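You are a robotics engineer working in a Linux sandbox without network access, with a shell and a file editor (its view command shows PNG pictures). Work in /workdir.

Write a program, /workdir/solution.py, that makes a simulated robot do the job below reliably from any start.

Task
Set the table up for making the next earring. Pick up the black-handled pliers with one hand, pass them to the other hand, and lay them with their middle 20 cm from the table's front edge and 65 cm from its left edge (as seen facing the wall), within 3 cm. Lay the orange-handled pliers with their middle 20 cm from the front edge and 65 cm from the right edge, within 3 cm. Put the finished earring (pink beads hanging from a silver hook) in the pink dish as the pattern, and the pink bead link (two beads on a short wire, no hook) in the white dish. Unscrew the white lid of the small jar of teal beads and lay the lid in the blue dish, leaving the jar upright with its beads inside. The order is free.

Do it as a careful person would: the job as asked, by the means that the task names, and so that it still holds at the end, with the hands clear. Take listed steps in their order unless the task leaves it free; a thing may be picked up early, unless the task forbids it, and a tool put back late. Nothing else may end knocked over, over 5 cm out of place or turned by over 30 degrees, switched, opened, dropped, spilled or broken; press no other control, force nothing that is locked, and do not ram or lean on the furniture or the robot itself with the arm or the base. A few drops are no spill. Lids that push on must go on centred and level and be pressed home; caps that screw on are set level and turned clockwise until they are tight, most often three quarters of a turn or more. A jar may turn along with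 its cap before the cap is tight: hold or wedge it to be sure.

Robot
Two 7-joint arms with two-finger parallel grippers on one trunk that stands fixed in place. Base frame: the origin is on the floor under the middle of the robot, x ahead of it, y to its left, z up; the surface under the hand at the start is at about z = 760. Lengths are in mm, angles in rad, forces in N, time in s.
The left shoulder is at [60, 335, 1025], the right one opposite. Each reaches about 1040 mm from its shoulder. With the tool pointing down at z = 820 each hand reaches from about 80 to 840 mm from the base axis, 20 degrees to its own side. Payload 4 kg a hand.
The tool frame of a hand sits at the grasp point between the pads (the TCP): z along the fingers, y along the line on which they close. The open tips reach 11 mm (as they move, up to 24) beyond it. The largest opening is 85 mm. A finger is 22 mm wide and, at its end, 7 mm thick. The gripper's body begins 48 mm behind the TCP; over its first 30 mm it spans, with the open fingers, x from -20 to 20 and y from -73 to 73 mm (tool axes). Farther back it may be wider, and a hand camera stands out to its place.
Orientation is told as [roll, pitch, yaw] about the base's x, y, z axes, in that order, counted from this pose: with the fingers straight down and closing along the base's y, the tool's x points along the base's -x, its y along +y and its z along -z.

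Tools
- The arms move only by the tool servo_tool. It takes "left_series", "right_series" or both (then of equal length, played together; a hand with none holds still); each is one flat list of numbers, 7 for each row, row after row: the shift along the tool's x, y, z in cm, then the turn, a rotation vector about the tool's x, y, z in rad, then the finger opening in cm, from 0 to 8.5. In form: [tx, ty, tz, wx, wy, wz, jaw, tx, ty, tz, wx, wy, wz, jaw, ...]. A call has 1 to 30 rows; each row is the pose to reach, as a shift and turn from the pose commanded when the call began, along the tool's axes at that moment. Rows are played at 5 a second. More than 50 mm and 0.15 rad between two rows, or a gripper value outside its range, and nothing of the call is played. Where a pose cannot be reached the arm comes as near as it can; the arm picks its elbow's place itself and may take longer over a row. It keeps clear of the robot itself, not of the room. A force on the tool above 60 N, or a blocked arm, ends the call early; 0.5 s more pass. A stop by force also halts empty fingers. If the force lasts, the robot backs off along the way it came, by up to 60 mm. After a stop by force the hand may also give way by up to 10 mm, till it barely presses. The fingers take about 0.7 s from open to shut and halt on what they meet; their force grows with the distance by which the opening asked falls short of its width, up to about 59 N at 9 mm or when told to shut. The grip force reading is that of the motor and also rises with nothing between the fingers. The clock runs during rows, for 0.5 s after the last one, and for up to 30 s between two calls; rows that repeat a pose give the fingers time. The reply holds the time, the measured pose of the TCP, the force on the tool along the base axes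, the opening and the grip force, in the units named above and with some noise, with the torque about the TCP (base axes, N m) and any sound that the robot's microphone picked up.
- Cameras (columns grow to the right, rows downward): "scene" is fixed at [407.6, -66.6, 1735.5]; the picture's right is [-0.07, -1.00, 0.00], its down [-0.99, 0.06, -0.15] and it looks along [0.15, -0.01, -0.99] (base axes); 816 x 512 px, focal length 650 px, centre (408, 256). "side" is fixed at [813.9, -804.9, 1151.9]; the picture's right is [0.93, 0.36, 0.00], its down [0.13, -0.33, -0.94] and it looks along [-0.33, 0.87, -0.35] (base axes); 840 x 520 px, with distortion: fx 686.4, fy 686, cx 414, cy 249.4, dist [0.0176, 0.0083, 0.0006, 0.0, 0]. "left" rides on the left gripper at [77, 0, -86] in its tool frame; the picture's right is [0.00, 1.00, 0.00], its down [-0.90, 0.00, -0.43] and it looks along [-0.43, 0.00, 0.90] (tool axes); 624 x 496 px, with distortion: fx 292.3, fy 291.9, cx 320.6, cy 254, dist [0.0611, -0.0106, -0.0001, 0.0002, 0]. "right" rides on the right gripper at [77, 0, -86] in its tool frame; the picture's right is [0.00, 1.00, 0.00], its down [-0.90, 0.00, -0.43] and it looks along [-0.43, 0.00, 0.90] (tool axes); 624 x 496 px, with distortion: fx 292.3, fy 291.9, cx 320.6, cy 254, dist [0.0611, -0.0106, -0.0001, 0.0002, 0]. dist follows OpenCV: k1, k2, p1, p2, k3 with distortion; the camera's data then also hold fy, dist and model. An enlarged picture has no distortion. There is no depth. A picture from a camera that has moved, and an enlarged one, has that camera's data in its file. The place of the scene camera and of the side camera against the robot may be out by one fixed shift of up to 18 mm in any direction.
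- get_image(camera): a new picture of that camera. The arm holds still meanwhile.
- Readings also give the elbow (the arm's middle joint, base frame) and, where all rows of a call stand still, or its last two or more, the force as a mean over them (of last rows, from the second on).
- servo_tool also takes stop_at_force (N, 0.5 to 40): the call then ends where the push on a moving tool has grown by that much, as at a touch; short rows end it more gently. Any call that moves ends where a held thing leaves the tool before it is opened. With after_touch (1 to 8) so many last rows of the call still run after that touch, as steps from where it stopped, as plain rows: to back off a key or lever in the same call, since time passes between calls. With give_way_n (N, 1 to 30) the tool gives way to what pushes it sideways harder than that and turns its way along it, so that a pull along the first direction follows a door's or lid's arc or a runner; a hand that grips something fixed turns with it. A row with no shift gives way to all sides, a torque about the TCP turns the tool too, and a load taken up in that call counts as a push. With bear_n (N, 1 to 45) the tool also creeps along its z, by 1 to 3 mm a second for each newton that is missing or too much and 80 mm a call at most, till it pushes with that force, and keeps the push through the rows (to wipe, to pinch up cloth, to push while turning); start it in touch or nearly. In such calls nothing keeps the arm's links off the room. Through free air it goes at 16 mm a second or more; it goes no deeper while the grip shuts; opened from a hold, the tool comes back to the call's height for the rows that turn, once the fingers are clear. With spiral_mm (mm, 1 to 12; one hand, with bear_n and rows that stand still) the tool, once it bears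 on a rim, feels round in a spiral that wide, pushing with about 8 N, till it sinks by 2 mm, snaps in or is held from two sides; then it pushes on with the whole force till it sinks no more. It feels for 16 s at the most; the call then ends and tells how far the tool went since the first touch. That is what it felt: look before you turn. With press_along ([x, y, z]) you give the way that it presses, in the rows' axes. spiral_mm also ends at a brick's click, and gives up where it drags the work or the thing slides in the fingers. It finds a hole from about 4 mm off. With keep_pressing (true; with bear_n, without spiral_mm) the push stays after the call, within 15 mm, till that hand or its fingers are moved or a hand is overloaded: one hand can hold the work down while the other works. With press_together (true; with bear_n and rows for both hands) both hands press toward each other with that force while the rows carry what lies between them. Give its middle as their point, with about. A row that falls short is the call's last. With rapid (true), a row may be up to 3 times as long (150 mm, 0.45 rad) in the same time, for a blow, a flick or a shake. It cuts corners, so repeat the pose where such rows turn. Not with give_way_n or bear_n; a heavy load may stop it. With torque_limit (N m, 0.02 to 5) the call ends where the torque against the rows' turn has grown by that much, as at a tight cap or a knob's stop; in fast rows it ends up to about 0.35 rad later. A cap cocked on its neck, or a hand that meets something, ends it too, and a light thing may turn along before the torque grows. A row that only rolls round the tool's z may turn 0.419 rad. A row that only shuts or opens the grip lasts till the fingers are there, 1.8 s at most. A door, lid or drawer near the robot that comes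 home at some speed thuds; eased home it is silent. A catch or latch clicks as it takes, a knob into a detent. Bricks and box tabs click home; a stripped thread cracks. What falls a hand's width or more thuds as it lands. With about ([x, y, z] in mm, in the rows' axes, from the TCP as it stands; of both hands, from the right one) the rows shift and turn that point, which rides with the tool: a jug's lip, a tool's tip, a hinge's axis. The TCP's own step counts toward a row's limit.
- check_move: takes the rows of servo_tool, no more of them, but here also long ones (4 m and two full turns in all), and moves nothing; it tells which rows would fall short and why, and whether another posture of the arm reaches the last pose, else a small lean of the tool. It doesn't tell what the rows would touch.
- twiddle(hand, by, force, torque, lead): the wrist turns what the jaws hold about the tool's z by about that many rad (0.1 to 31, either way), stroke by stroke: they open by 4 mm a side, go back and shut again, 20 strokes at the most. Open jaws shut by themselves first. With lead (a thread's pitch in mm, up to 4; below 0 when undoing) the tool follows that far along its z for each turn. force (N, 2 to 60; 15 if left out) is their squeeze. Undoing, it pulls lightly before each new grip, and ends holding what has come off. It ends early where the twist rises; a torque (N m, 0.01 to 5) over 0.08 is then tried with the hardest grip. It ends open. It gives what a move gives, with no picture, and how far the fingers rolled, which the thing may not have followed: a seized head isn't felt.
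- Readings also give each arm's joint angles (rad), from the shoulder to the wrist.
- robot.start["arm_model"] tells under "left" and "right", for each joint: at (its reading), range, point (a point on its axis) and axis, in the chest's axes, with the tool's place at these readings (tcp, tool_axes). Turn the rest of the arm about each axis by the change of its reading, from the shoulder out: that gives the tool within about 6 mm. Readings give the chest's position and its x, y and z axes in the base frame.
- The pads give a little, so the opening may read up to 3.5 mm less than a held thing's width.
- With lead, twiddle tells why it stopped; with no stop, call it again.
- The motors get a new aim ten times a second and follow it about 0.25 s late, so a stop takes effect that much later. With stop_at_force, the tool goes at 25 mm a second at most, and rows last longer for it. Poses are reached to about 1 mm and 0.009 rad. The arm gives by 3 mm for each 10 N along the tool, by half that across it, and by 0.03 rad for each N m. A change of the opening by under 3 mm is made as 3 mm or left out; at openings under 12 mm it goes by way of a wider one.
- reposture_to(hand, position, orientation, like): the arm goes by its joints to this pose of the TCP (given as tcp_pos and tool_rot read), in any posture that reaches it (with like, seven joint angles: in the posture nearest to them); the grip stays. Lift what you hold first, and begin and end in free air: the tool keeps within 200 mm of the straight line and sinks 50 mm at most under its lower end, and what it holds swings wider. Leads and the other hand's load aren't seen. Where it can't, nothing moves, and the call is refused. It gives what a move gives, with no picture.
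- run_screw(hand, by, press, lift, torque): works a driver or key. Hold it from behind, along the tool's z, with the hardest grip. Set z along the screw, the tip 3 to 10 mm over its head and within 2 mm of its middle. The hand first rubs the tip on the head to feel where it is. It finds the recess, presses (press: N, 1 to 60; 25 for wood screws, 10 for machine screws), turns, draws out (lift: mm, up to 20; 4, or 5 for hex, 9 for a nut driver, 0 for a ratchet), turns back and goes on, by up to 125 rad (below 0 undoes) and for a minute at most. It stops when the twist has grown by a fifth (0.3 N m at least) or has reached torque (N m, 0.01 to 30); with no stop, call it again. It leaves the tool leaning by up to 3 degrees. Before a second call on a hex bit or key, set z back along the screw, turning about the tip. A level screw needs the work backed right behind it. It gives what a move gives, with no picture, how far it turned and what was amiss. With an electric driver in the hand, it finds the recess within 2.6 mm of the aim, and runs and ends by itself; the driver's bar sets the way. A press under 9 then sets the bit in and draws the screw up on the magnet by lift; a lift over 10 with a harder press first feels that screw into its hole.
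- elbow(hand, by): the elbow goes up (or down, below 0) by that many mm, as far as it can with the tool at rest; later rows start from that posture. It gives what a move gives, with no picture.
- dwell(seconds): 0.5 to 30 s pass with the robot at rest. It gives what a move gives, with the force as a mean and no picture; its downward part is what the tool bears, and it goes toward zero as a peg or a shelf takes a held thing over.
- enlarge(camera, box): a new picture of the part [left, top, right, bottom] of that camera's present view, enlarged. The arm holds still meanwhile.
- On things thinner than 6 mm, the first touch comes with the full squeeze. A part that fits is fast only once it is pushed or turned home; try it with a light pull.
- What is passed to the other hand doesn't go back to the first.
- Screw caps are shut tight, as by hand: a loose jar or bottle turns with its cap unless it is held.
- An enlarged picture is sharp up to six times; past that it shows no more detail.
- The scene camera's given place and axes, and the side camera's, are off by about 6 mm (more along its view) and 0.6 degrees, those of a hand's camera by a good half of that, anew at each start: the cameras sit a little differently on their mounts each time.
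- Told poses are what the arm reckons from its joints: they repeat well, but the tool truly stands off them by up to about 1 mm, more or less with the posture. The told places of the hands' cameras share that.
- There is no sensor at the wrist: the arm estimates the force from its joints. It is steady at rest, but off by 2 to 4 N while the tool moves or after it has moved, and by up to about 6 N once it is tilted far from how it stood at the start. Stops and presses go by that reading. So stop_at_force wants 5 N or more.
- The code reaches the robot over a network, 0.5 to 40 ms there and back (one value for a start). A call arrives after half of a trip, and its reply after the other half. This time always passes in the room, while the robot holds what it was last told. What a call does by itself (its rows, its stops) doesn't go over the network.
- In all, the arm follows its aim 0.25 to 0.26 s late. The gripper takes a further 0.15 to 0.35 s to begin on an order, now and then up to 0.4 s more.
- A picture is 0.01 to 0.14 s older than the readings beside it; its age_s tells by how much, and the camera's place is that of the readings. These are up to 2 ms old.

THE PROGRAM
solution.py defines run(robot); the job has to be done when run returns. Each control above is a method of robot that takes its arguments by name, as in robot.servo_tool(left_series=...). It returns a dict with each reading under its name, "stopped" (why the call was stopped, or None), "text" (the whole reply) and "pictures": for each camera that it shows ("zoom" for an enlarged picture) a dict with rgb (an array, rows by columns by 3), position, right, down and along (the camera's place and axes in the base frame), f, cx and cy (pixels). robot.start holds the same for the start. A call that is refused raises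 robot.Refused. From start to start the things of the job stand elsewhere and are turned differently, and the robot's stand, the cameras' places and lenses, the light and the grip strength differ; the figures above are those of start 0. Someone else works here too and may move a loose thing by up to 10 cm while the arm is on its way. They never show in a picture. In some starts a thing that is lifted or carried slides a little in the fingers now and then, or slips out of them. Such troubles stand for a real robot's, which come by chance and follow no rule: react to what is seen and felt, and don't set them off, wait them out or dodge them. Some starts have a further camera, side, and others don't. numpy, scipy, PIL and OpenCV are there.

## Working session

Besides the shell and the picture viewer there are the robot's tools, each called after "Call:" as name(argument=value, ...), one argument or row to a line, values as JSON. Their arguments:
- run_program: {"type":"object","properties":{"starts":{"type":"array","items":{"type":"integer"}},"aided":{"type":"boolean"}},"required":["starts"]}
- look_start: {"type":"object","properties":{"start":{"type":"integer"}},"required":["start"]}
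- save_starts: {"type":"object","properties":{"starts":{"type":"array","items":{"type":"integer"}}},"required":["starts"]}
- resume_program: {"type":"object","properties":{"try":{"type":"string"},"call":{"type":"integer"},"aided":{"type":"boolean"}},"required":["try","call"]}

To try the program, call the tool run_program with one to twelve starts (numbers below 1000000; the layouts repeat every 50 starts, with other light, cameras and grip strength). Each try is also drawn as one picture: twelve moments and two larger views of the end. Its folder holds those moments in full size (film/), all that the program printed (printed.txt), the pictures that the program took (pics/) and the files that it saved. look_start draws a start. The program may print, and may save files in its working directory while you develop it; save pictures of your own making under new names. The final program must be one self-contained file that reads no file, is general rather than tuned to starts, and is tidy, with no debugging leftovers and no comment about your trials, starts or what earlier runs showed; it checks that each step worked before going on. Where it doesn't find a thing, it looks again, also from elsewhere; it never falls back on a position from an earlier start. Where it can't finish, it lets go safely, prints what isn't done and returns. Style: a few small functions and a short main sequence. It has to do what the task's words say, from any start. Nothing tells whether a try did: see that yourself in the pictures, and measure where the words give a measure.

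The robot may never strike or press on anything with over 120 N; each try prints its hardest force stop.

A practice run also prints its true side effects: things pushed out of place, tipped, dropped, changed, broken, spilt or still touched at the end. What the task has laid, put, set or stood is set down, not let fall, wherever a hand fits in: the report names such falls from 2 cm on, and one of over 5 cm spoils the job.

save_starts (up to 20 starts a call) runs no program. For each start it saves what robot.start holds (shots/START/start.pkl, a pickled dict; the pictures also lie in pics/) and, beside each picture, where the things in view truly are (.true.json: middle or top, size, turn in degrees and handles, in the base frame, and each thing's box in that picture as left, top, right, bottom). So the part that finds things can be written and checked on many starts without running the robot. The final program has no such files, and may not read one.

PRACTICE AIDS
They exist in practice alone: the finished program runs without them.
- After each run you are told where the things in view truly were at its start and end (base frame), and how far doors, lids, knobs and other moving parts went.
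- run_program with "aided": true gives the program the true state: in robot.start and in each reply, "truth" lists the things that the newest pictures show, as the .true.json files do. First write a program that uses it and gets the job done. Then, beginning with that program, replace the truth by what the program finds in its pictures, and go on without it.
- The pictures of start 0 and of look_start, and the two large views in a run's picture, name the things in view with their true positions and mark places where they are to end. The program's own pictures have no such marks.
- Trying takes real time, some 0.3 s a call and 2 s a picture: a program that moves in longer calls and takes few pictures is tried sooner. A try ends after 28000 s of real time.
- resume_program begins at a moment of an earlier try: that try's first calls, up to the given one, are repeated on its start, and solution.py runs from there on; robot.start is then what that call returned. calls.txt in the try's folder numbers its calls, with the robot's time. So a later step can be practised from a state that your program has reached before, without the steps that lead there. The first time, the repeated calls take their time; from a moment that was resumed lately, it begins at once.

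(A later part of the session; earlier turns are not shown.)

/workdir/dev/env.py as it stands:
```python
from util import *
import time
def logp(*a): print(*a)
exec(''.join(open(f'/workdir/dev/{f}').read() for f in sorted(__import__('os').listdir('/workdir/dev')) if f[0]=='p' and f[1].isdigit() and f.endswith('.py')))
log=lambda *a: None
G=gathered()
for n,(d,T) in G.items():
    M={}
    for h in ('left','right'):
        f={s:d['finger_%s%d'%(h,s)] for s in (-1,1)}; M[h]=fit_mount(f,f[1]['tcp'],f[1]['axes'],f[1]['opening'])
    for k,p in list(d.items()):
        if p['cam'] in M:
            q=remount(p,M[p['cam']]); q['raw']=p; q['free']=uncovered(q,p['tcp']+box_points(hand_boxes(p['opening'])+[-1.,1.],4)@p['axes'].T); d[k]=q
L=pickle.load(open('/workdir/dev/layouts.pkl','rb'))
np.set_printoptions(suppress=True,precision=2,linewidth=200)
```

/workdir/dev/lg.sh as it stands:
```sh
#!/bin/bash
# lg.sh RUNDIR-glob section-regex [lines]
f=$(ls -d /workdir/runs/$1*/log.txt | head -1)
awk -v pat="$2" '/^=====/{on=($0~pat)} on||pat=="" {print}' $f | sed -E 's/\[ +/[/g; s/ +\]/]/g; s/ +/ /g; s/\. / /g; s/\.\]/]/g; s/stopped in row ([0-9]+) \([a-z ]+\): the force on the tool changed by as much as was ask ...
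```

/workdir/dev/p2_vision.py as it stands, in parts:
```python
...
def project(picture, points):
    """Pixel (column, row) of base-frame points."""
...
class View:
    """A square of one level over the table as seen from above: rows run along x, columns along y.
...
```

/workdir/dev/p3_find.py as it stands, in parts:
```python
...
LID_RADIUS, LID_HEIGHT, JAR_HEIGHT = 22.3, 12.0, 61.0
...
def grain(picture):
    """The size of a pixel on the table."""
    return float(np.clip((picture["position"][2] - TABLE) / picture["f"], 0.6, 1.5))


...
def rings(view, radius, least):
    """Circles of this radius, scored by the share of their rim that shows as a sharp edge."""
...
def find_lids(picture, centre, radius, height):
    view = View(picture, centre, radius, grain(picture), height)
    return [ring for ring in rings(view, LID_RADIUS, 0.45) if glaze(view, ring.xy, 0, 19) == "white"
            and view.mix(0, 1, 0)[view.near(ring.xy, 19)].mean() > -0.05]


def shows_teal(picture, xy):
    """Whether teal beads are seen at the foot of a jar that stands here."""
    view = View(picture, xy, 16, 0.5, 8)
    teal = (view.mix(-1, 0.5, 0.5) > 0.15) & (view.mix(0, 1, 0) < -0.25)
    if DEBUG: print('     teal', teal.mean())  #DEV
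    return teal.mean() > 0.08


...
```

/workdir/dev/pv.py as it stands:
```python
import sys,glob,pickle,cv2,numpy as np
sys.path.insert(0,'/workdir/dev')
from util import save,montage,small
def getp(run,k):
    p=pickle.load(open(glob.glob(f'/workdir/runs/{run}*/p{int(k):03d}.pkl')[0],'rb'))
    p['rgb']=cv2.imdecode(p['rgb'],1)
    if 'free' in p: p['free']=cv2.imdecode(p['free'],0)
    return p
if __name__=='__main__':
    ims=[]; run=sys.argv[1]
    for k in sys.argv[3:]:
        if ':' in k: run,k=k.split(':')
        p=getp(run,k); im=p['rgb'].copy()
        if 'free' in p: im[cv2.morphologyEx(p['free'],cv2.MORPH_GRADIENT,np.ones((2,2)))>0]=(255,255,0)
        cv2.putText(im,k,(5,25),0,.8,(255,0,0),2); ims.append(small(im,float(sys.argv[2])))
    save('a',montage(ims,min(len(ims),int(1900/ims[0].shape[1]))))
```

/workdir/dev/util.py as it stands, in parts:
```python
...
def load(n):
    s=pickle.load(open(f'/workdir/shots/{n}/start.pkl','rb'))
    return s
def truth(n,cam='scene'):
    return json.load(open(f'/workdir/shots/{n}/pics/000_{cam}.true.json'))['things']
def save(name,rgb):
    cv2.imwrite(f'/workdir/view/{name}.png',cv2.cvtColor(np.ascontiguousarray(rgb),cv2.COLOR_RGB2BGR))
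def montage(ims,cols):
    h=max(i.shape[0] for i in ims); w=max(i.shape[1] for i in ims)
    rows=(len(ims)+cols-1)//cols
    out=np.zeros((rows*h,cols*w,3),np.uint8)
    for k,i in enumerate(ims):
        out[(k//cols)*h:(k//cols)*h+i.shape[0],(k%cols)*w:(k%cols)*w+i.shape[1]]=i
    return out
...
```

```bash
cd /workdir; cat > dev/crop.py <<'E'
import sys
from pv import *
# crop.py x0 y0 x1 y1 zoom run:k ...
x0,y0,x1,y1=map(int,sys.argv[1:5]); z=float(sys.argv[5]); ims=[]
for k in sys.argv[6:]:
    if ':' in k: run,k=k.split(':')
    im=cv2.resize(getp(run,k)['rgb'][y0:y1,x0:x1],None,fx=z,fy=z,interpolation=cv2.INTER_CUBIC); cv2.putText(im,k,(5,25),0,.8,(255,0,0),2); ims.append(im)
save('a',montage(ims,min(len(ims),int(1900/ims[0].shape[1]))))
E
cd dev; python crop.py 240 220 400 420 2.3 009_start5:13 15 16 009_start2:19 009_start11:13 15 16 17 18 19;  cd ..; dev/lg.sh 009_start11 "earring" | grep -v "^pic" | cut -c1-150 | head -70
```

```text
===== put the earring in the pink dish
 32.9 left [715.6 265.8 868.1] [0.7 1.5 -1.9] [-6 20 0] F [0.5 -1.1 -0.4] T [0.16 0.03 -0.04] jaw 85.2 0.1 
glance left [796 256] []
spot earring [([835.3, 189.3], 32, 1.0)]
 35.5 left [755.4 204.7 870.7] [0 0.4 0.7] [-11 20 -0] F [3 0.1 -0.2] T [0.05 0.35 0.01] jaw 85.2 0.0 
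glance left [835 189] []
spot earring [([835.0, 189.7], 28, 1.0)]
plan 0.71 left [-4.8 0 0] [0 0.55 5.7 14] [835 189.7] 28
 38.1 left [735.5 136.1 870.5] [0.4 0.5 0.5] [29 32 0] F [2.2 -0.5 -0.6] T [0.1 0.32 0.01] jaw 85.2 0.1 
glance left [835 190] []
spot earring [([835.6, 190.5], 29, 0.89)]
plan 0.87 left [-4.8 0 0] [0 0.55 5.7 14] [835.6 190.5] 29
 41.0 left [828.7 185.5 870.4] [0.2 -1.2 -1] [29 31 -0] F [0.7 -2.3 -0.6] T [0.32 0.17 0.13] jaw 14.1 0.0 
 41.9 left [828.2 187 825.4] [-0.3 0.3 -1.1] [29 31 -0] F [3.2 -1.5 -0.3] T [0.16 0.37 0.1] jaw 14.1 0.0 
 45.9 left [828.8 186.8 786.5] [0.3 0.1 5.7] [29 31 -0] F [0.8 -0.2 -0.9] T [0.17 -0.03 0.07] jaw 14.1 0.4 TOUCH 17 
 46.8 left [828.9 186.8 786.6] [0.1 0 -0.2] [29 31 -0] F [0.9 -0.4 -1.5] T [0.16 -0.03 0.08] jaw 14.1 0.1 
 48.3 left [828.9 186.8 786.5] [0 0 -0.1] [29 31 -0] F [1.1 -0.5 -1.7] T [0.14 -0.03 0.08] jaw 5.7 20.5 
 49.6 left [828.7 186.4 871.9] [-0.2 -0.4 0.4] [29 31 -0] F [2.5 -3.3 2] T [0.24 0.45 0.39] jaw 5.7 19.9 
plan 0.30 left [-4.8 0 0] [0 0.55 5.7 14] [811.2 -96.3] -45
 52.4 left [729.9 -15.9 873.3] [-1 0.2 0.3] [-45 32 0] F [2.3 0.5 -1.3] T [-0.06 0.28 -0.19] jaw 2.1 0.0 stopped in row 11 (left hand): the held thing
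TROUBLE stopped in row 11 (left hand): the held thing left the tool; the commanded pose is now the measured one
 56.5 left [431 570.2 1039.9] [1 0.2 -0.1] [69 25 0] F [0.2 -2.8 -0.9] T [0.54 0.01 0.05] jaw 85.2 0.0 
 60.0 right [656.7 -50.7 869.9] [0.2 0.2 -0.1] [25 20 -0] F [-0.8 -3.1 -0.2] T [0.25 -0.16 -0.04] jaw 85.2 0.1 
glance right [730 -16] [('pink dish', [809.9, -110.5], 0.64)]
spot earring []
 63.6 right [431.3 -472.4 1038.9] [1.3 -2.4 -1.1] [-69 25 0] F [-0.6 -0.5 1.3] T [-0.05 0.06 0.05] jaw 85.2 0.1 
 68.8 left [715.3 264.3 869.8] [0.4 -0 -0.2] [-6 20 -0] F [1.3 1.2 -1.8] T [-0.14 0.14 -0.2] jaw 85.2 0.1 
glance left [796 256] []
spot earring []
 73.5 left [172.1 -1.7 868.6] [-0.5 0.2 -1.4] [10 20 -0] F [1.7 -0.4 2.3] T [0.08 0.24 0] jaw 85.2 0.1 
glance left [253 12] []
spot earring []
 78.1 left [699.2 367.9 871] [1.6 -1.4 1] [3 20 0] F [1.9 -1 -0.9] T [0.23 0.32 0] jaw 85.2 0.1 
glance left [779 374] []
spot earring []
 79.7 left [697.5 381.3 869.7] [-0.2 -0.4 -0.3] [4 20 0] F [2.7 -2.3 -1] T [0.36 0.3 0.05] jaw 85.2 0.1 
glance left [779 388] []
spot earring []
 82.7 left [456.6 225 869.2] [0.2 -0.1 -0.8] [26 20 -0] F [3.2 -1.4 -1] T [0.34 0.37 0.26] jaw 85.2 0.1 
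glance left [530 260] []
spot earring []
 85.3 left [659.5 267.8 870.3] [0.4 -0.8 0.3] [-7 20 0] F [2.2 -0.1 -1.9] T [0.08 0.23 -0.07] jaw 85.2 0.1 
glance left [740 260] []
spot earring []
 87.5 left [841.2 269.4 870.2] [-0.3 0.8 0.2] [-5 32 0] F [2.2 -0.8 -0.2] T [0.11 0.28 0.07] jaw 85.2 0.0 
glance left [950 259] []
spot earring [([919.1, 442.8], 114, 0.64)]
 89.8 left [810.7 429.7 868.7] [-0.5 0.5 -1.3] [7 32 -0] F [2.3 -0.6 -1.8] T [0.16 0.17 0.05] jaw 85.2 0.1 
glance left [919 443] []
spot earring []
 93.6 left [462 80.5 870.7] [1.2 -2.6 0.7] [-32 20 0] F [4.2 1.1 -0.4] T [-0.01 0.55 -0.2] jaw 85.2 0.0 
glance left [530 40] [('blue dish', [522.2, 3.5], 0.6)]
spot earring []
 96.1 left [666 73.1 869.2] [0.9 1.1 -0.8] [-23 20 -0] F [1.1 -0.7 -0.2] T [0.16 0.17 -0.06] jaw 85.2 0.1 
glance left [740 40] []
spot earring [([759.3, -151.5], -176, 0.67)]
 99.2 left [693.2 -104.5 869.3] [0.6 0.6 -0.7] [-35 20 0] F [1.7 0.4 0.1] T [0 0.19 -0.13] jaw 85.2 0.0 
glance left [759 -152] [('pink dish', [809.0, -112.9], 0.62)]
spot earring []
 102.5 left [846.7 72.8 870.3] [0.2 -0.9 0.3] [-19 31 -0] F [2.2 -0.8 -1.2] T [0.16 0.08 -0.09] jaw 85.2 0.1 
glance left [950 39] []
spot earring []
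 106.5 left [452.6 455.2 869] [0.2 -0.7 -1] [17 20 -0] F [1.8 -1.1 -1.3] T [0.16 0.14 0.12] jaw 85.2 0.0 
glance left [530 480] []
spot earring []
 109.0 left [660.6 462.6 870] [0 -0.1 0] [12 20 -0] F [1.1 -2.7 -0.8] T [0.27 0.03 0.24] jaw 85.2 0.0 
glance left [740 480] []
spot earring []
 111.2 left [842.7 461.7 870.3] [-0 -0.3 0.3] [9 32 -0] F [0.3 -2.9 -2.5] T [0.46 -0.1 0.23] jaw 85.2 0.0 
glance left [950 479] []
```

View /workdir/view/a.png

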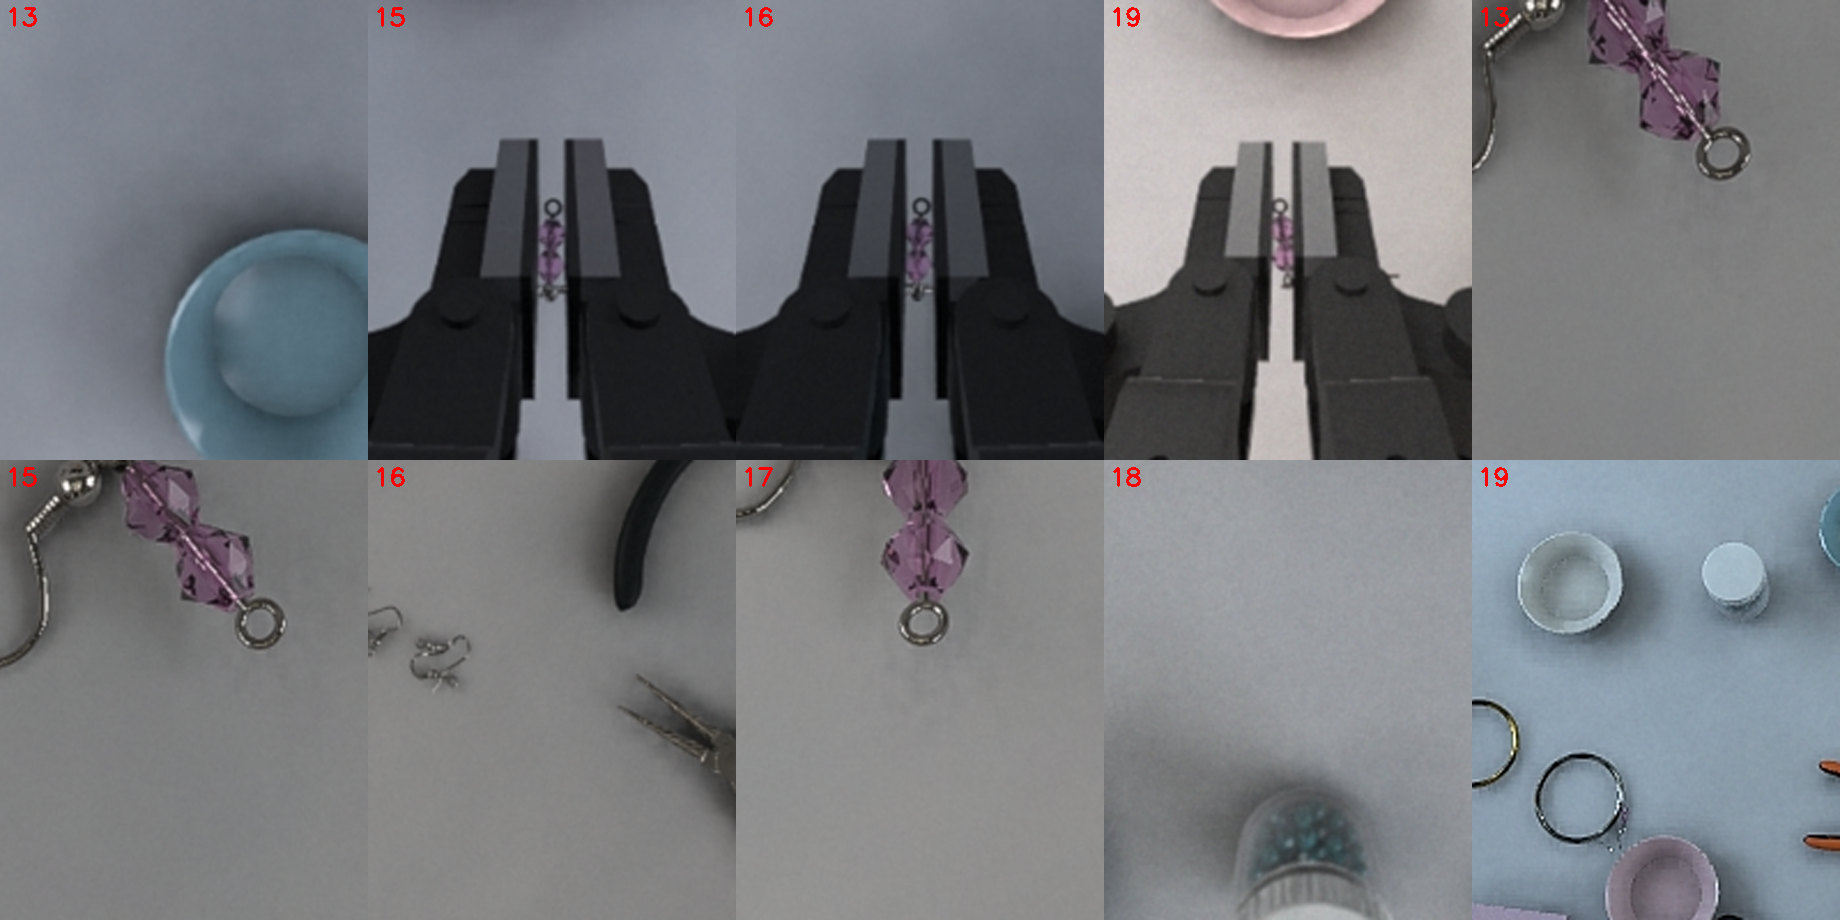

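```bash
cd /workdir; dev/lg.sh 009_start11 "earring" | cut -c1-150 | tail -32; echo; dev/lg.sh 009_start7 "earring" | cut -c1-230 | head -24; echo; dev/lg.sh 009_start7 "unscrew" | cut -c1-150 | head -24; dev/lg.sh 009_start2 "earring" | sed -n 41,60p | cut -c1-150
```

```text
spot earring []
 120.4 right [660.3 -199 870.7] [0.1 -0.6 0.7] [13 20 0] F [-0.6 1.1 1.1] T [-0.29 0.04 -0.22] jaw 85.2 0.0 
pic 42
glance right [739 -180] [('white dish', [594.8, -217.8], 0.49)]
pic 43
spot earring [([760.1, -150.1], 3, 0.95)]
plan 3.92 right [-1.8 -0.3 0] [-0.25 0.95 5.7 16.5] [760.1 -150.1] 3
 123.7 right [568.9 -111 870.9] [-0.3 1.1 0.9] [-12 54 0] F [-0.4 -0.9 0.3] T [-0.12 0.04 -0.08] jaw 85.2 0.1 
pic 44
glance right [760 -150] [('pink dish', [808.3, -110.9], 0.6)]
pic 45
spot earring [([760.2, -150.4], -2, 0.64)]
plan 3.63 right [-1.8 -0.3 0] [-0.25 0.95 5.7 16.5] [760.2 -150.4] -2
 126.3 right [746 -147.8 868.5] [0.5 -0.8 0.5] [-16 55 -0] F [0 -2 2.6] T [-0.05 0.43 0.07] jaw 16.8 0.2 
 127.3 right [745.6 -145.9 822.6] [0.1 1.1 -0.4] [-15 55 -0] F [0.2 -1.8 2.3] T [-0.1 0.3 0.05] jaw 16.8 0.1 
 131.3 right [745.1 -147.5 782.8] [-0.4 -0.5 5.5] [-16 55 -0] F [-0.3 -1.3 3] T [-0.14 0.49 0.08] jaw 16.8 0.0 TOUCH 17 
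 132.2 right [745.3 -147.2 782.8] [0.2 0.3 -0.3] [-16 55 -0] F [0.1 -1.2 2.4] T [-0.14 0.49 0.07] jaw 16.8 0.1 
 138.1 right [745 -147.3 783.6] [-0.3 -0.1 0.8] [-16 55 -0] F [1.2 -0.4 4.5] T [-0.12 0.57 -0.04] jaw 8.7 35.2 
 139.4 right [744.7 -147.4 868] [-0.3 -0.1 -0.6] [-16 55 -0] F [0 -1.8 -0.2] T [-0.03 0.1 -0.01] jaw 7.2 26.2 
plan 0.71 right [-1.8 -0.3 0] [-0.25 0.75 5.7 16.5] [804.8 -114.5] 45
 141.7 right [680.8 -189.2 873.5] [0.8 0.2 0.5] [30 43 0] F [0.8 -0.7 -0.2] T [-0.17 0.17 -0.14] jaw 6.9 25.8 
pic 46
glance right [808 -111] [('pink dish', [809.2, -111.7], 0.67)]
spot pink dish [([809.2, -111.7], 0, 0.67)]
plan 0.72 right [-1.8 -0.3 0] [-0.25 0.75 5.7 16.5] [805.6 -115.2] 45
 144.1 right [796.4 -120.6 872.9] [-0.9 0.4 -0.3] [31 43 0] F [-0.9 -0.8 -0.2] T [-0.12 -0.06 -0.22] jaw 6.9 25.7 
 145.0 right [797.4 -122 828.5] [0.1 -1 0.3] [31 43 0] F [-0.1 -0.3 1.2] T [-0.25 0.31 -0.19] jaw 6.9 25.4 
 147.1 right [797.7 -121.2 806.1] [0.4 -0.2 23.6] [31 43 0] F [-1.3 -1.9 0.2] T [-0.09 -0.19 -0.11] jaw 6.9 25.9 TOUCH 8 
TROUBLE something is in the way
plan 0.16 right [-1.8 -0.3 0] [-0.25 0.95 5.7 16.5] [609.7 139.7] 90
 149.1 right [797.3 -120.6 869.6] [-0.4 0.6 -0.4] [31 43 0] F [0 -0.4 -0.6] T [-0.05 -0.05 -0.21] jaw 6.9 25.7 
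 151.2 right [564.2 -49.5 870.1] [1.9 -0.4 0.1] [75 54 -0] F [-1.7 0.4 2.1] T [-0.31 -0.05 -0.37] jaw 1.5 0.1 stopped in row 8 (right hand): the held 

===== put the earring in the pink dish
pic 10
 32.7 left [782.3 276 868.1] [-0.1 0.7 -1.9] [-5 31 0] F [-0.6 -1.5 0.9] T [0.45 0.17 0.03] jaw 85.3 0.0 
pic 11
glance left [891 266] []
pic 12
spot earring [([896.0, 271.0], -58, 0.88)]
plan 0.94 left [-4.7 -0.4 0] [0.25 0.55 5.7 16.5] [896 271] -58
 35.1 left [814.8 350.1 870.4] [0.6 0.6 0.4] [-44 32 0] F [-0.5 0.1 0.2] T [-0.03 0.08 -0.11] jaw 85.3 0.1 
pic 13
glance left [896 271] []
pic 14
spot earring [([896.7, 271.1], -55, 0.95)]
plan 0.96 left [-4.7 -0.4 0] [0.25 0.55 5.7 16.5] [896.7 271.1] -55
 37.0 left [890.8 277.3 870.9] [-0.3 0.4 -0.5] [-41 32 0] F [-7.3 0.3 1.3] T [0.26 -0.49 -0.1] jaw 16.4 0.1 
 38.4 left [901.6 275.2 867.2] [10.5 -1.7 40.8] [-43 37 4] F [-1.8 0.2 2.5] T [0.2 -0.02 -0.03] jaw 16.4 0.1 stopped in row 2 (left hand): the arm was blocked (hand on something outside); th
TROUBLE stopped in row 2 (left hand): the arm was blocked (hand on something outside); the commanded pose is now the measured one
 42.4 left [431.4 570.7 1048.6] [1.4 0.7 8.6] [68 25 1] F [-0.5 -1.6 -0.2] T [0.21 -0.13 0.04] jaw 85.3 0.1 
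 45.7 left [790.1 280.6 869.7] [1.8 1.2 -0.3] [-4 31 0] F [-1.1 -0.3 -0.7] T [0.09 -0.16 -0.09] jaw 85.3 0.1 
pic 15
glance left [897 271] []
pic 16
spot earring [([896.1, 271.0], -57, 0.89)]
plan 0.92 left [-4.6 -0.9 0] [0.5 0.55 5.7 19] [896.1 271] -57

===== unscrew the lid and lay it in the blue dish
 231.7 left [396.3 122.4 869.3] [-0.7 0.5 -0.7] [47 20 0] F [-1.9 -0.8 -0.1] T [0.22 -0.27 -0.06] jaw 85.3 0.0 
pic 49
glance left [452 182] [('blue dish', [452.5, 181.5], 0.63)]
spot blue dish [([452.5, 181.5], 0, 0.63)]
 234.7 left [336.5 -66.5 870.6] [0.2 -0.5 0.6] [-11 43 -0] F [-0.2 -1.9 1.4] T [0.36 0.14 0.05] jaw 85.3 0.1 
pic 50
glance left [477 -95] [('white dish', [436.6, -182.7], 0.59)]
spot jar []
 239.2 left [431.2 570.5 1040.1] [1.2 0.5 0.1] [69 25 0] F [-0.1 0 0] T [-0.07 -0.19 -0.13] jaw 85.3 0.1 
pic 51
 244.6 right [495.6 -247.3 877.2] [-0.4 -0.3 -0.2] [91 42 0] F [-1.7 -1.7 0.1] T [0.21 -0.23 -0.29] jaw 84.8 0.0 
 245.5 right [499.3 -236 870.1] [0.3 0.8 0.1] [99 43 -0] F [-0.7 1 1.3] T [-0.13 -0.22 -0.06] jaw 84.8 0.1 
pic 52
glance right [477 -95] [('white dish', [436.6, -185.3], 0.63)]
spot jar []
 251.0 right [433.9 -460.3 1032.6] [0.9 -0.5 -0] [-61 26 -0] F [0.2 -1 3] T [0.31 0.24 0.28] jaw 84.8 0.0 
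 251.9 right [430.6 -470.2 1040.1] [0.6 -0.2 0.1] [-69 25 0] F [-0.8 -2.6 1.4] T [0.4 -0.04 0.34] jaw 84.8 0.1 
 255.1 left [353.7 138.5 869.1] [0.7 -0.6 -0.9] [58 43 -0] F [-0.2 -0.4 -0.4] T [0.04 -0.34 -0.31] jaw 85.3 0.2 
pic 53
glance left [431 260] [('blue dish', [451.7, 180.8], 0.63)]
spot jar []
 257.1 left [513.1 195.7 870.1] [0.6 0.7 0.1] [27 43 1] F [1 -1.3 -1.2] T [0.18 -0.09 -0.21] jaw 85.3 0.1 
pic 54
 71.5 right [510.3 -312 789.2] [-0.1 -0.6 6.7] [60 43 0] F [-0.1 2.5 0.6] T [-0.25 -0.13 -0.22] jaw 5.5 54.3 TOUCH 16 
 72.4 right [510.4 -312 789.2] [0.1 0 -0.6] [60 43 0] F [0 2.8 0.1] T [-0.26 -0.13 -0.22] jaw 5.5 54.0 
 74.0 right [510.4 -312 789.2] [0 0 0] [60 43 0] F [0.1 2.9 0.2] T [-0.27 -0.15 -0.24] jaw 14.1 0.1 
 75.3 right [510.1 -311.5 874.6] [-0.3 0.5 0.4] [60 43 0] F [0.7 1.2 -0.5] T [-0.06 0.13 -0.22] jaw 14.1 0.2 
 77.1 right [445.2 -361.7 870.8] [-0.1 -0.5 0.8] [37 20 -0] F [2.3 0.8 -0.7] T [-0.07 0.4 0.02] jaw 85.1 0.1 
pic 20
glance right [510 -312] [('pink dish', [510.1, -311.1], 0.68)]
spot pink dish [([510.1, -311.1], 0, 0.68)]
pic 21
pic 22
in dish [('earring', [1.7, 3.1], 0.86)]
```

```bash
cd /workdir; python dev/pv.py 009_start7 0.75 13 50 52 10; ls runs/009_start7/film | head -20;  cat > /tmp/t8.py <<'E'
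import sys; sys.path.insert(0,'/workdir/dev')
from env import *
import env
from pv import getp
env.DEBUG=True
for k in (50,52):
    p=getp('009_start7',k); xy=np.array([477.,-95])
    print(rings(View(p,xy,190,grain(p),JAR_HEIGHT),LID_RADIUS,0.3)); print(find_lids(p,xy,190,JAR_HEIGHT)); print(shows_teal(p,np.array([480.,-90])))
E
python /tmp/t8.py
```

```text
00_0s.png
01_25s.png
02_51s.png
03_78s.png
04_99s.png
05_130s.png
06_186s.png
07_232s.png
08_280s.png
09_334s.png
10_431s.png
11_487s.png
[Seen(xy=array([478.99, -89.85]), yaw=0.0, score=np.float32(0.66492164)), Seen(xy=array([ 548.51, -217.05]), yaw=0.0, score=np.float32(0.55897)), Seen(xy=array([ 560.36, -151.48]), yaw=0.0, score=np.float32(0.45797467)), Seen(xy=array([ 413.41, -152.27]), yaw=0.0, score=np.float32(0.43480265))]
     glaze [478.99 -89.85] [-0.01 -0.01  0.18  0.17]
     glaze [ 548.51 -217.05] [-0.    0.   -0.03 -0.35]
     glaze [ 560.36 -151.48] [-0.01  0.01  0.02 -0.4 ]
[Seen(xy=array([478.99, -89.85]), yaw=0.0, score=np.float32(0.66492164))]
     teal 0.016331360946745564
False
[Seen(xy=array([477.94, -90.21]), yaw=0.0, score=np.float32(0.5456174)), Seen(xy=array([ 451.76, -198.77]), yaw=0.0, score=np.float32(0.51364297)), Seen(xy=array([ 605.75, -197.23]), yaw=0.0, score=np.float32(0.4735967)), Seen(xy=array([ 653.49, -145.64]), yaw=0.0, score=np.float32(0.31867117))]
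     glaze [477.94 -90.21] [-0.   -0.01  0.19  0.18]
     glaze [ 451.76 -198.77] [ 0.   -0.02  0.03 -0.09]
     glaze [ 605.75 -197.23] [-0.    0.   -0.07 -0.3 ]
[Seen(xy=array([477.94, -90.21]), yaw=0.0, score=np.float32(0.5456174)), Seen(xy=array([ 451.76, -198.77]), yaw=0.0, score=np.float32(0.51364297))]
     teal 0.006863905325443787
False
```

View /workdir/view/a.png

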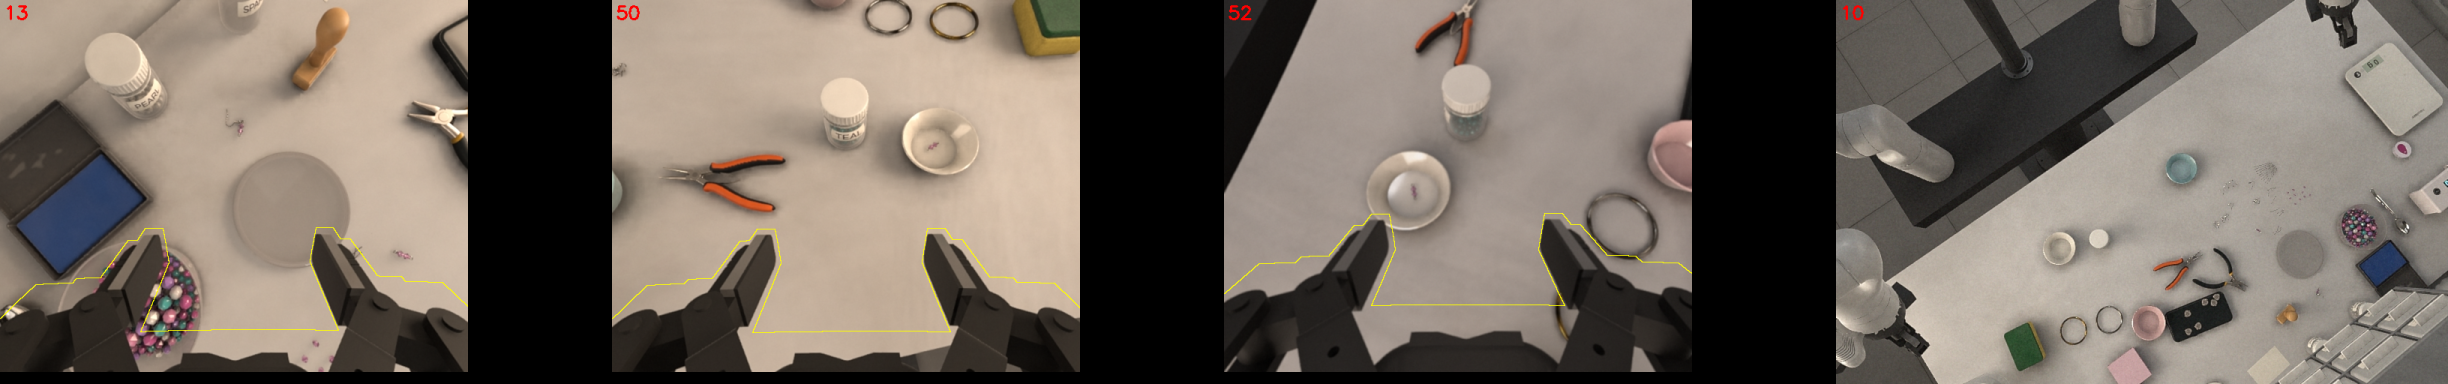

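```bash
cd /workdir; python - <<'E'
import cv2,sys,json,glob
sys.path.insert(0,'dev')
from util import *
a=cv2.imread('start0/pics/000_side.png')[...,::-1]; b=cv2.imread('runs/009_start7/film/02_51s.png')[...,::-1]; c=cv2.imread('start0/pics/000_scene.png')[...,::-1]
print(b.shape)
save('a',montage([a,c],2))
names={}
for f in glob.glob('shots/*/pics/*.true.json'):
    T=json.load(open(f))['things']
    for t in T:
        names.setdefault(t['name'] if 'name' in t else str(t)[:20],t)
print(sorted(names))
E
```

```text
(400, 640, 3)
['bead drop', 'bead earring', 'bead link', 'brass bangle', 'ear hook', 'flat-nose pliers', 'flat-nose pliers handle', 'gift box lid', 'head pin', 'heart charm', 'jar lid', 'round-nose pliers', 'round-nose pliers handle', 'sorting dish', 'sponge', 'steel bangle', 'teal bead jar', 'water jug', 'work table']
```

View /workdir/view/a.png

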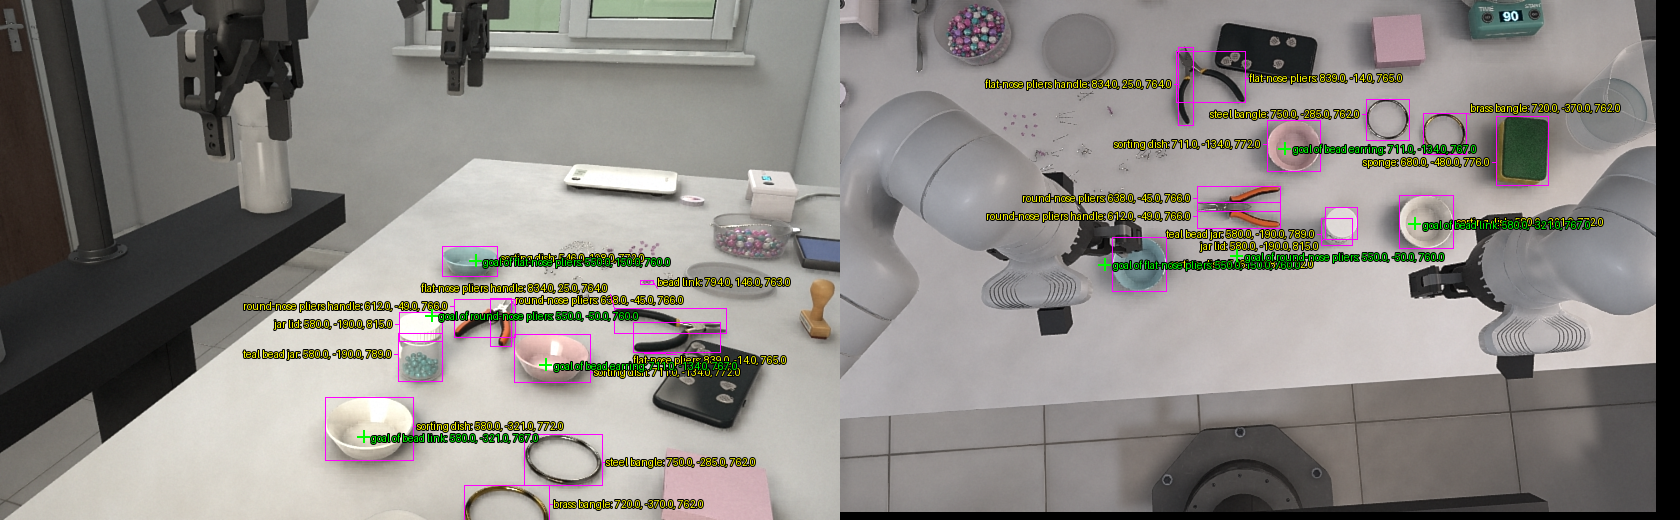

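```bash
cd /workdir; python - <<'E'
import cv2,sys,json,glob
sys.path.insert(0,'dev')
from env import *
best=[]
for n in range(40):
    try: s=load(n)
    except Exception: continue
    T=[t for t in truth(n) if t['name']=='work table'][0]; c=np.array(t['top'] if False else T.get('top',T.get('middle')))
    for cam,p in s['pictures'].items():
        if cam in('scene','side'):
            pts=c+np.array([[330,y,z] for y in (-100,100,300) for z in (200,350)])
            px=project(p,pts); h,w=p['rgb'].shape[:2]
            ok=((px>0)&(px<[w,h])).all(1).sum()
            if ok>=5: best.append((n,cam,ok,p['position'].round() if hasattr(p['position'],'round') else p['position'],c))
for b in best: print(b)
E
```

```text
(9, 'side', np.int64(6), array([ 283., -817., 1124.]), array([750.,  50., 760.]))
(13, 'side', np.int64(6), array([ 144., -740., 1088.]), array([700., 100., 760.]))
(17, 'side', np.int64(6), array([ 138., -776., 1069.]), array([650., 100., 760.]))
(19, 'side', np.int64(6), array([ 866., 1164., 1138.]), array([650., 100., 760.]))
(21, 'side', np.int64(6), array([ 179., -714., 1124.]), array([700.,  50., 760.]))
(29, 'side', np.int64(6), array([ 258., -814., 1173.]), array([650.,  50., 760.]))
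(38, 'side', np.int64(6), array([  69., -745., 1052.]), array([650., 100., 760.]))
(39, 'side', np.int64(5), array([ 428., -803., 1188.]), array([700., 100., 760.]))
```

```bash
cd /workdir; python - <<'E'
import cv2,sys,json,glob
sys.path.insert(0,'dev')
from env import *
from pv import getp
ims=[load(n)['pictures']['side']['rgb'] for n in (9,19,17)]+[getp('009_start7',10)['rgb']]
save('a',montage(ims,2)); print([i.shape for i in ims])
E
```

```text
[(520, 840, 3), (520, 840, 3), (520, 840, 3), (512, 816, 3)]
```

View /workdir/view/a.png

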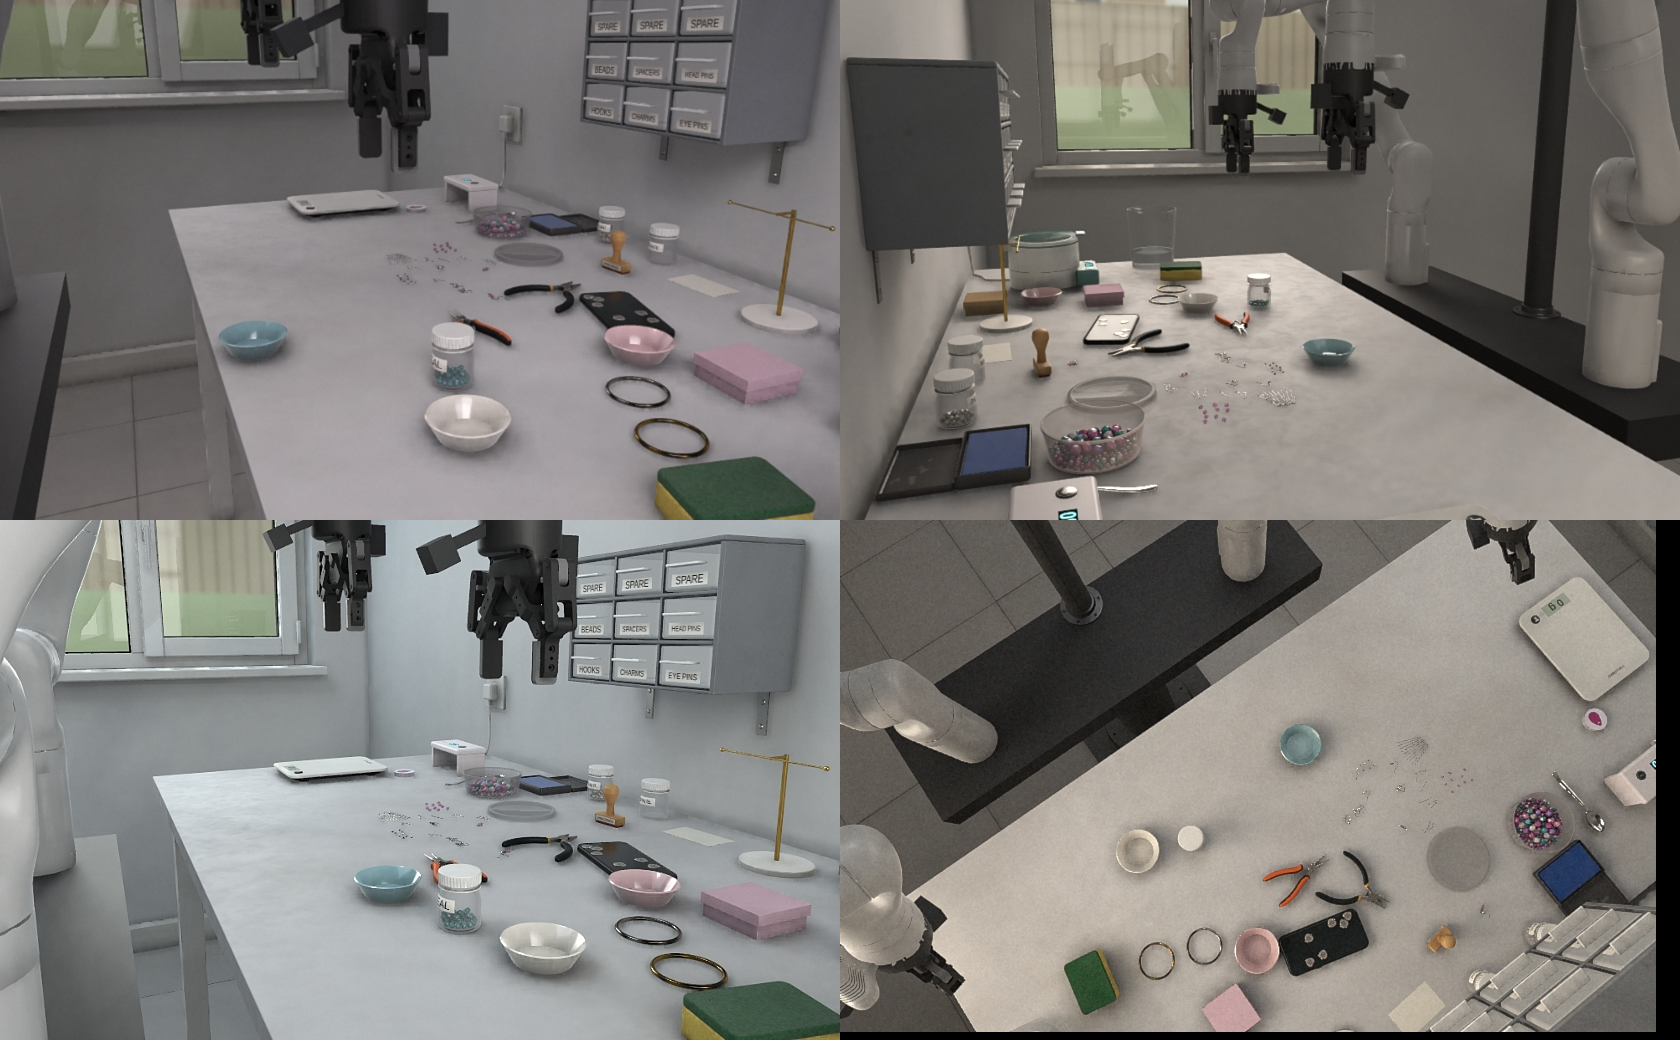

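```bash
cd /workdir; python - <<'E'
import sys
sys.path.insert(0,'dev')
from env import *
from pv import getp
P={9:(load(9)['pictures']['side'],(750,50)),17:(load(17)['pictures']['side'],(650,100)),19:(load(19)['pictures']['side'],(650,100)),7:(getp('009_start7',10),(650,150))}
obs={'bfr':{9:(723,145),17:(717,173),7:(592,508)},'bfl':{9:(582,120),17:(568,158),19:(166,246),7:(745,383)},'bbr':{9:(800,138),17:(790,169)},
 'standtop':{9:(793,211),17:(785,236)},'barL':{9:(729,201),17:(721,229)},'barR':{9:(833,228),17:(825,249)},'jarA':{9:(612,210),17:(601,248),19:(114,374)},'jarB':{9:(664,228),17:(655,262),19:(125,340)},'stamp':{9:(618,232),17:(612,266),19:(201,329)}}
for k,o in obs.items():
    def e(x): return np.concatenate([project(P[n][0],x+np.r_[P[n][1],760])-px for n,px in o.items()])
    r=least_squares(e,[250.,0,100]); print(k,r.x.round(),np.abs(r.fun).max().round(1))
E
```

```text
bfr [ 278. -128.  224.] 16.0
bfl [264. 176. 225.] 5.3
bbr [ 394. -160.  231.] 6.4
standtop [ 364. -190.  140.] 4.8
barL [ 342. -101.  138.] 4.0
barR [ 353. -258.  134.] 4.9
jarA [335. 160.  64.] 4.8
jarB [336.  22.  64.] 4.6
stamp [235.  11.  69.] 5.6
```

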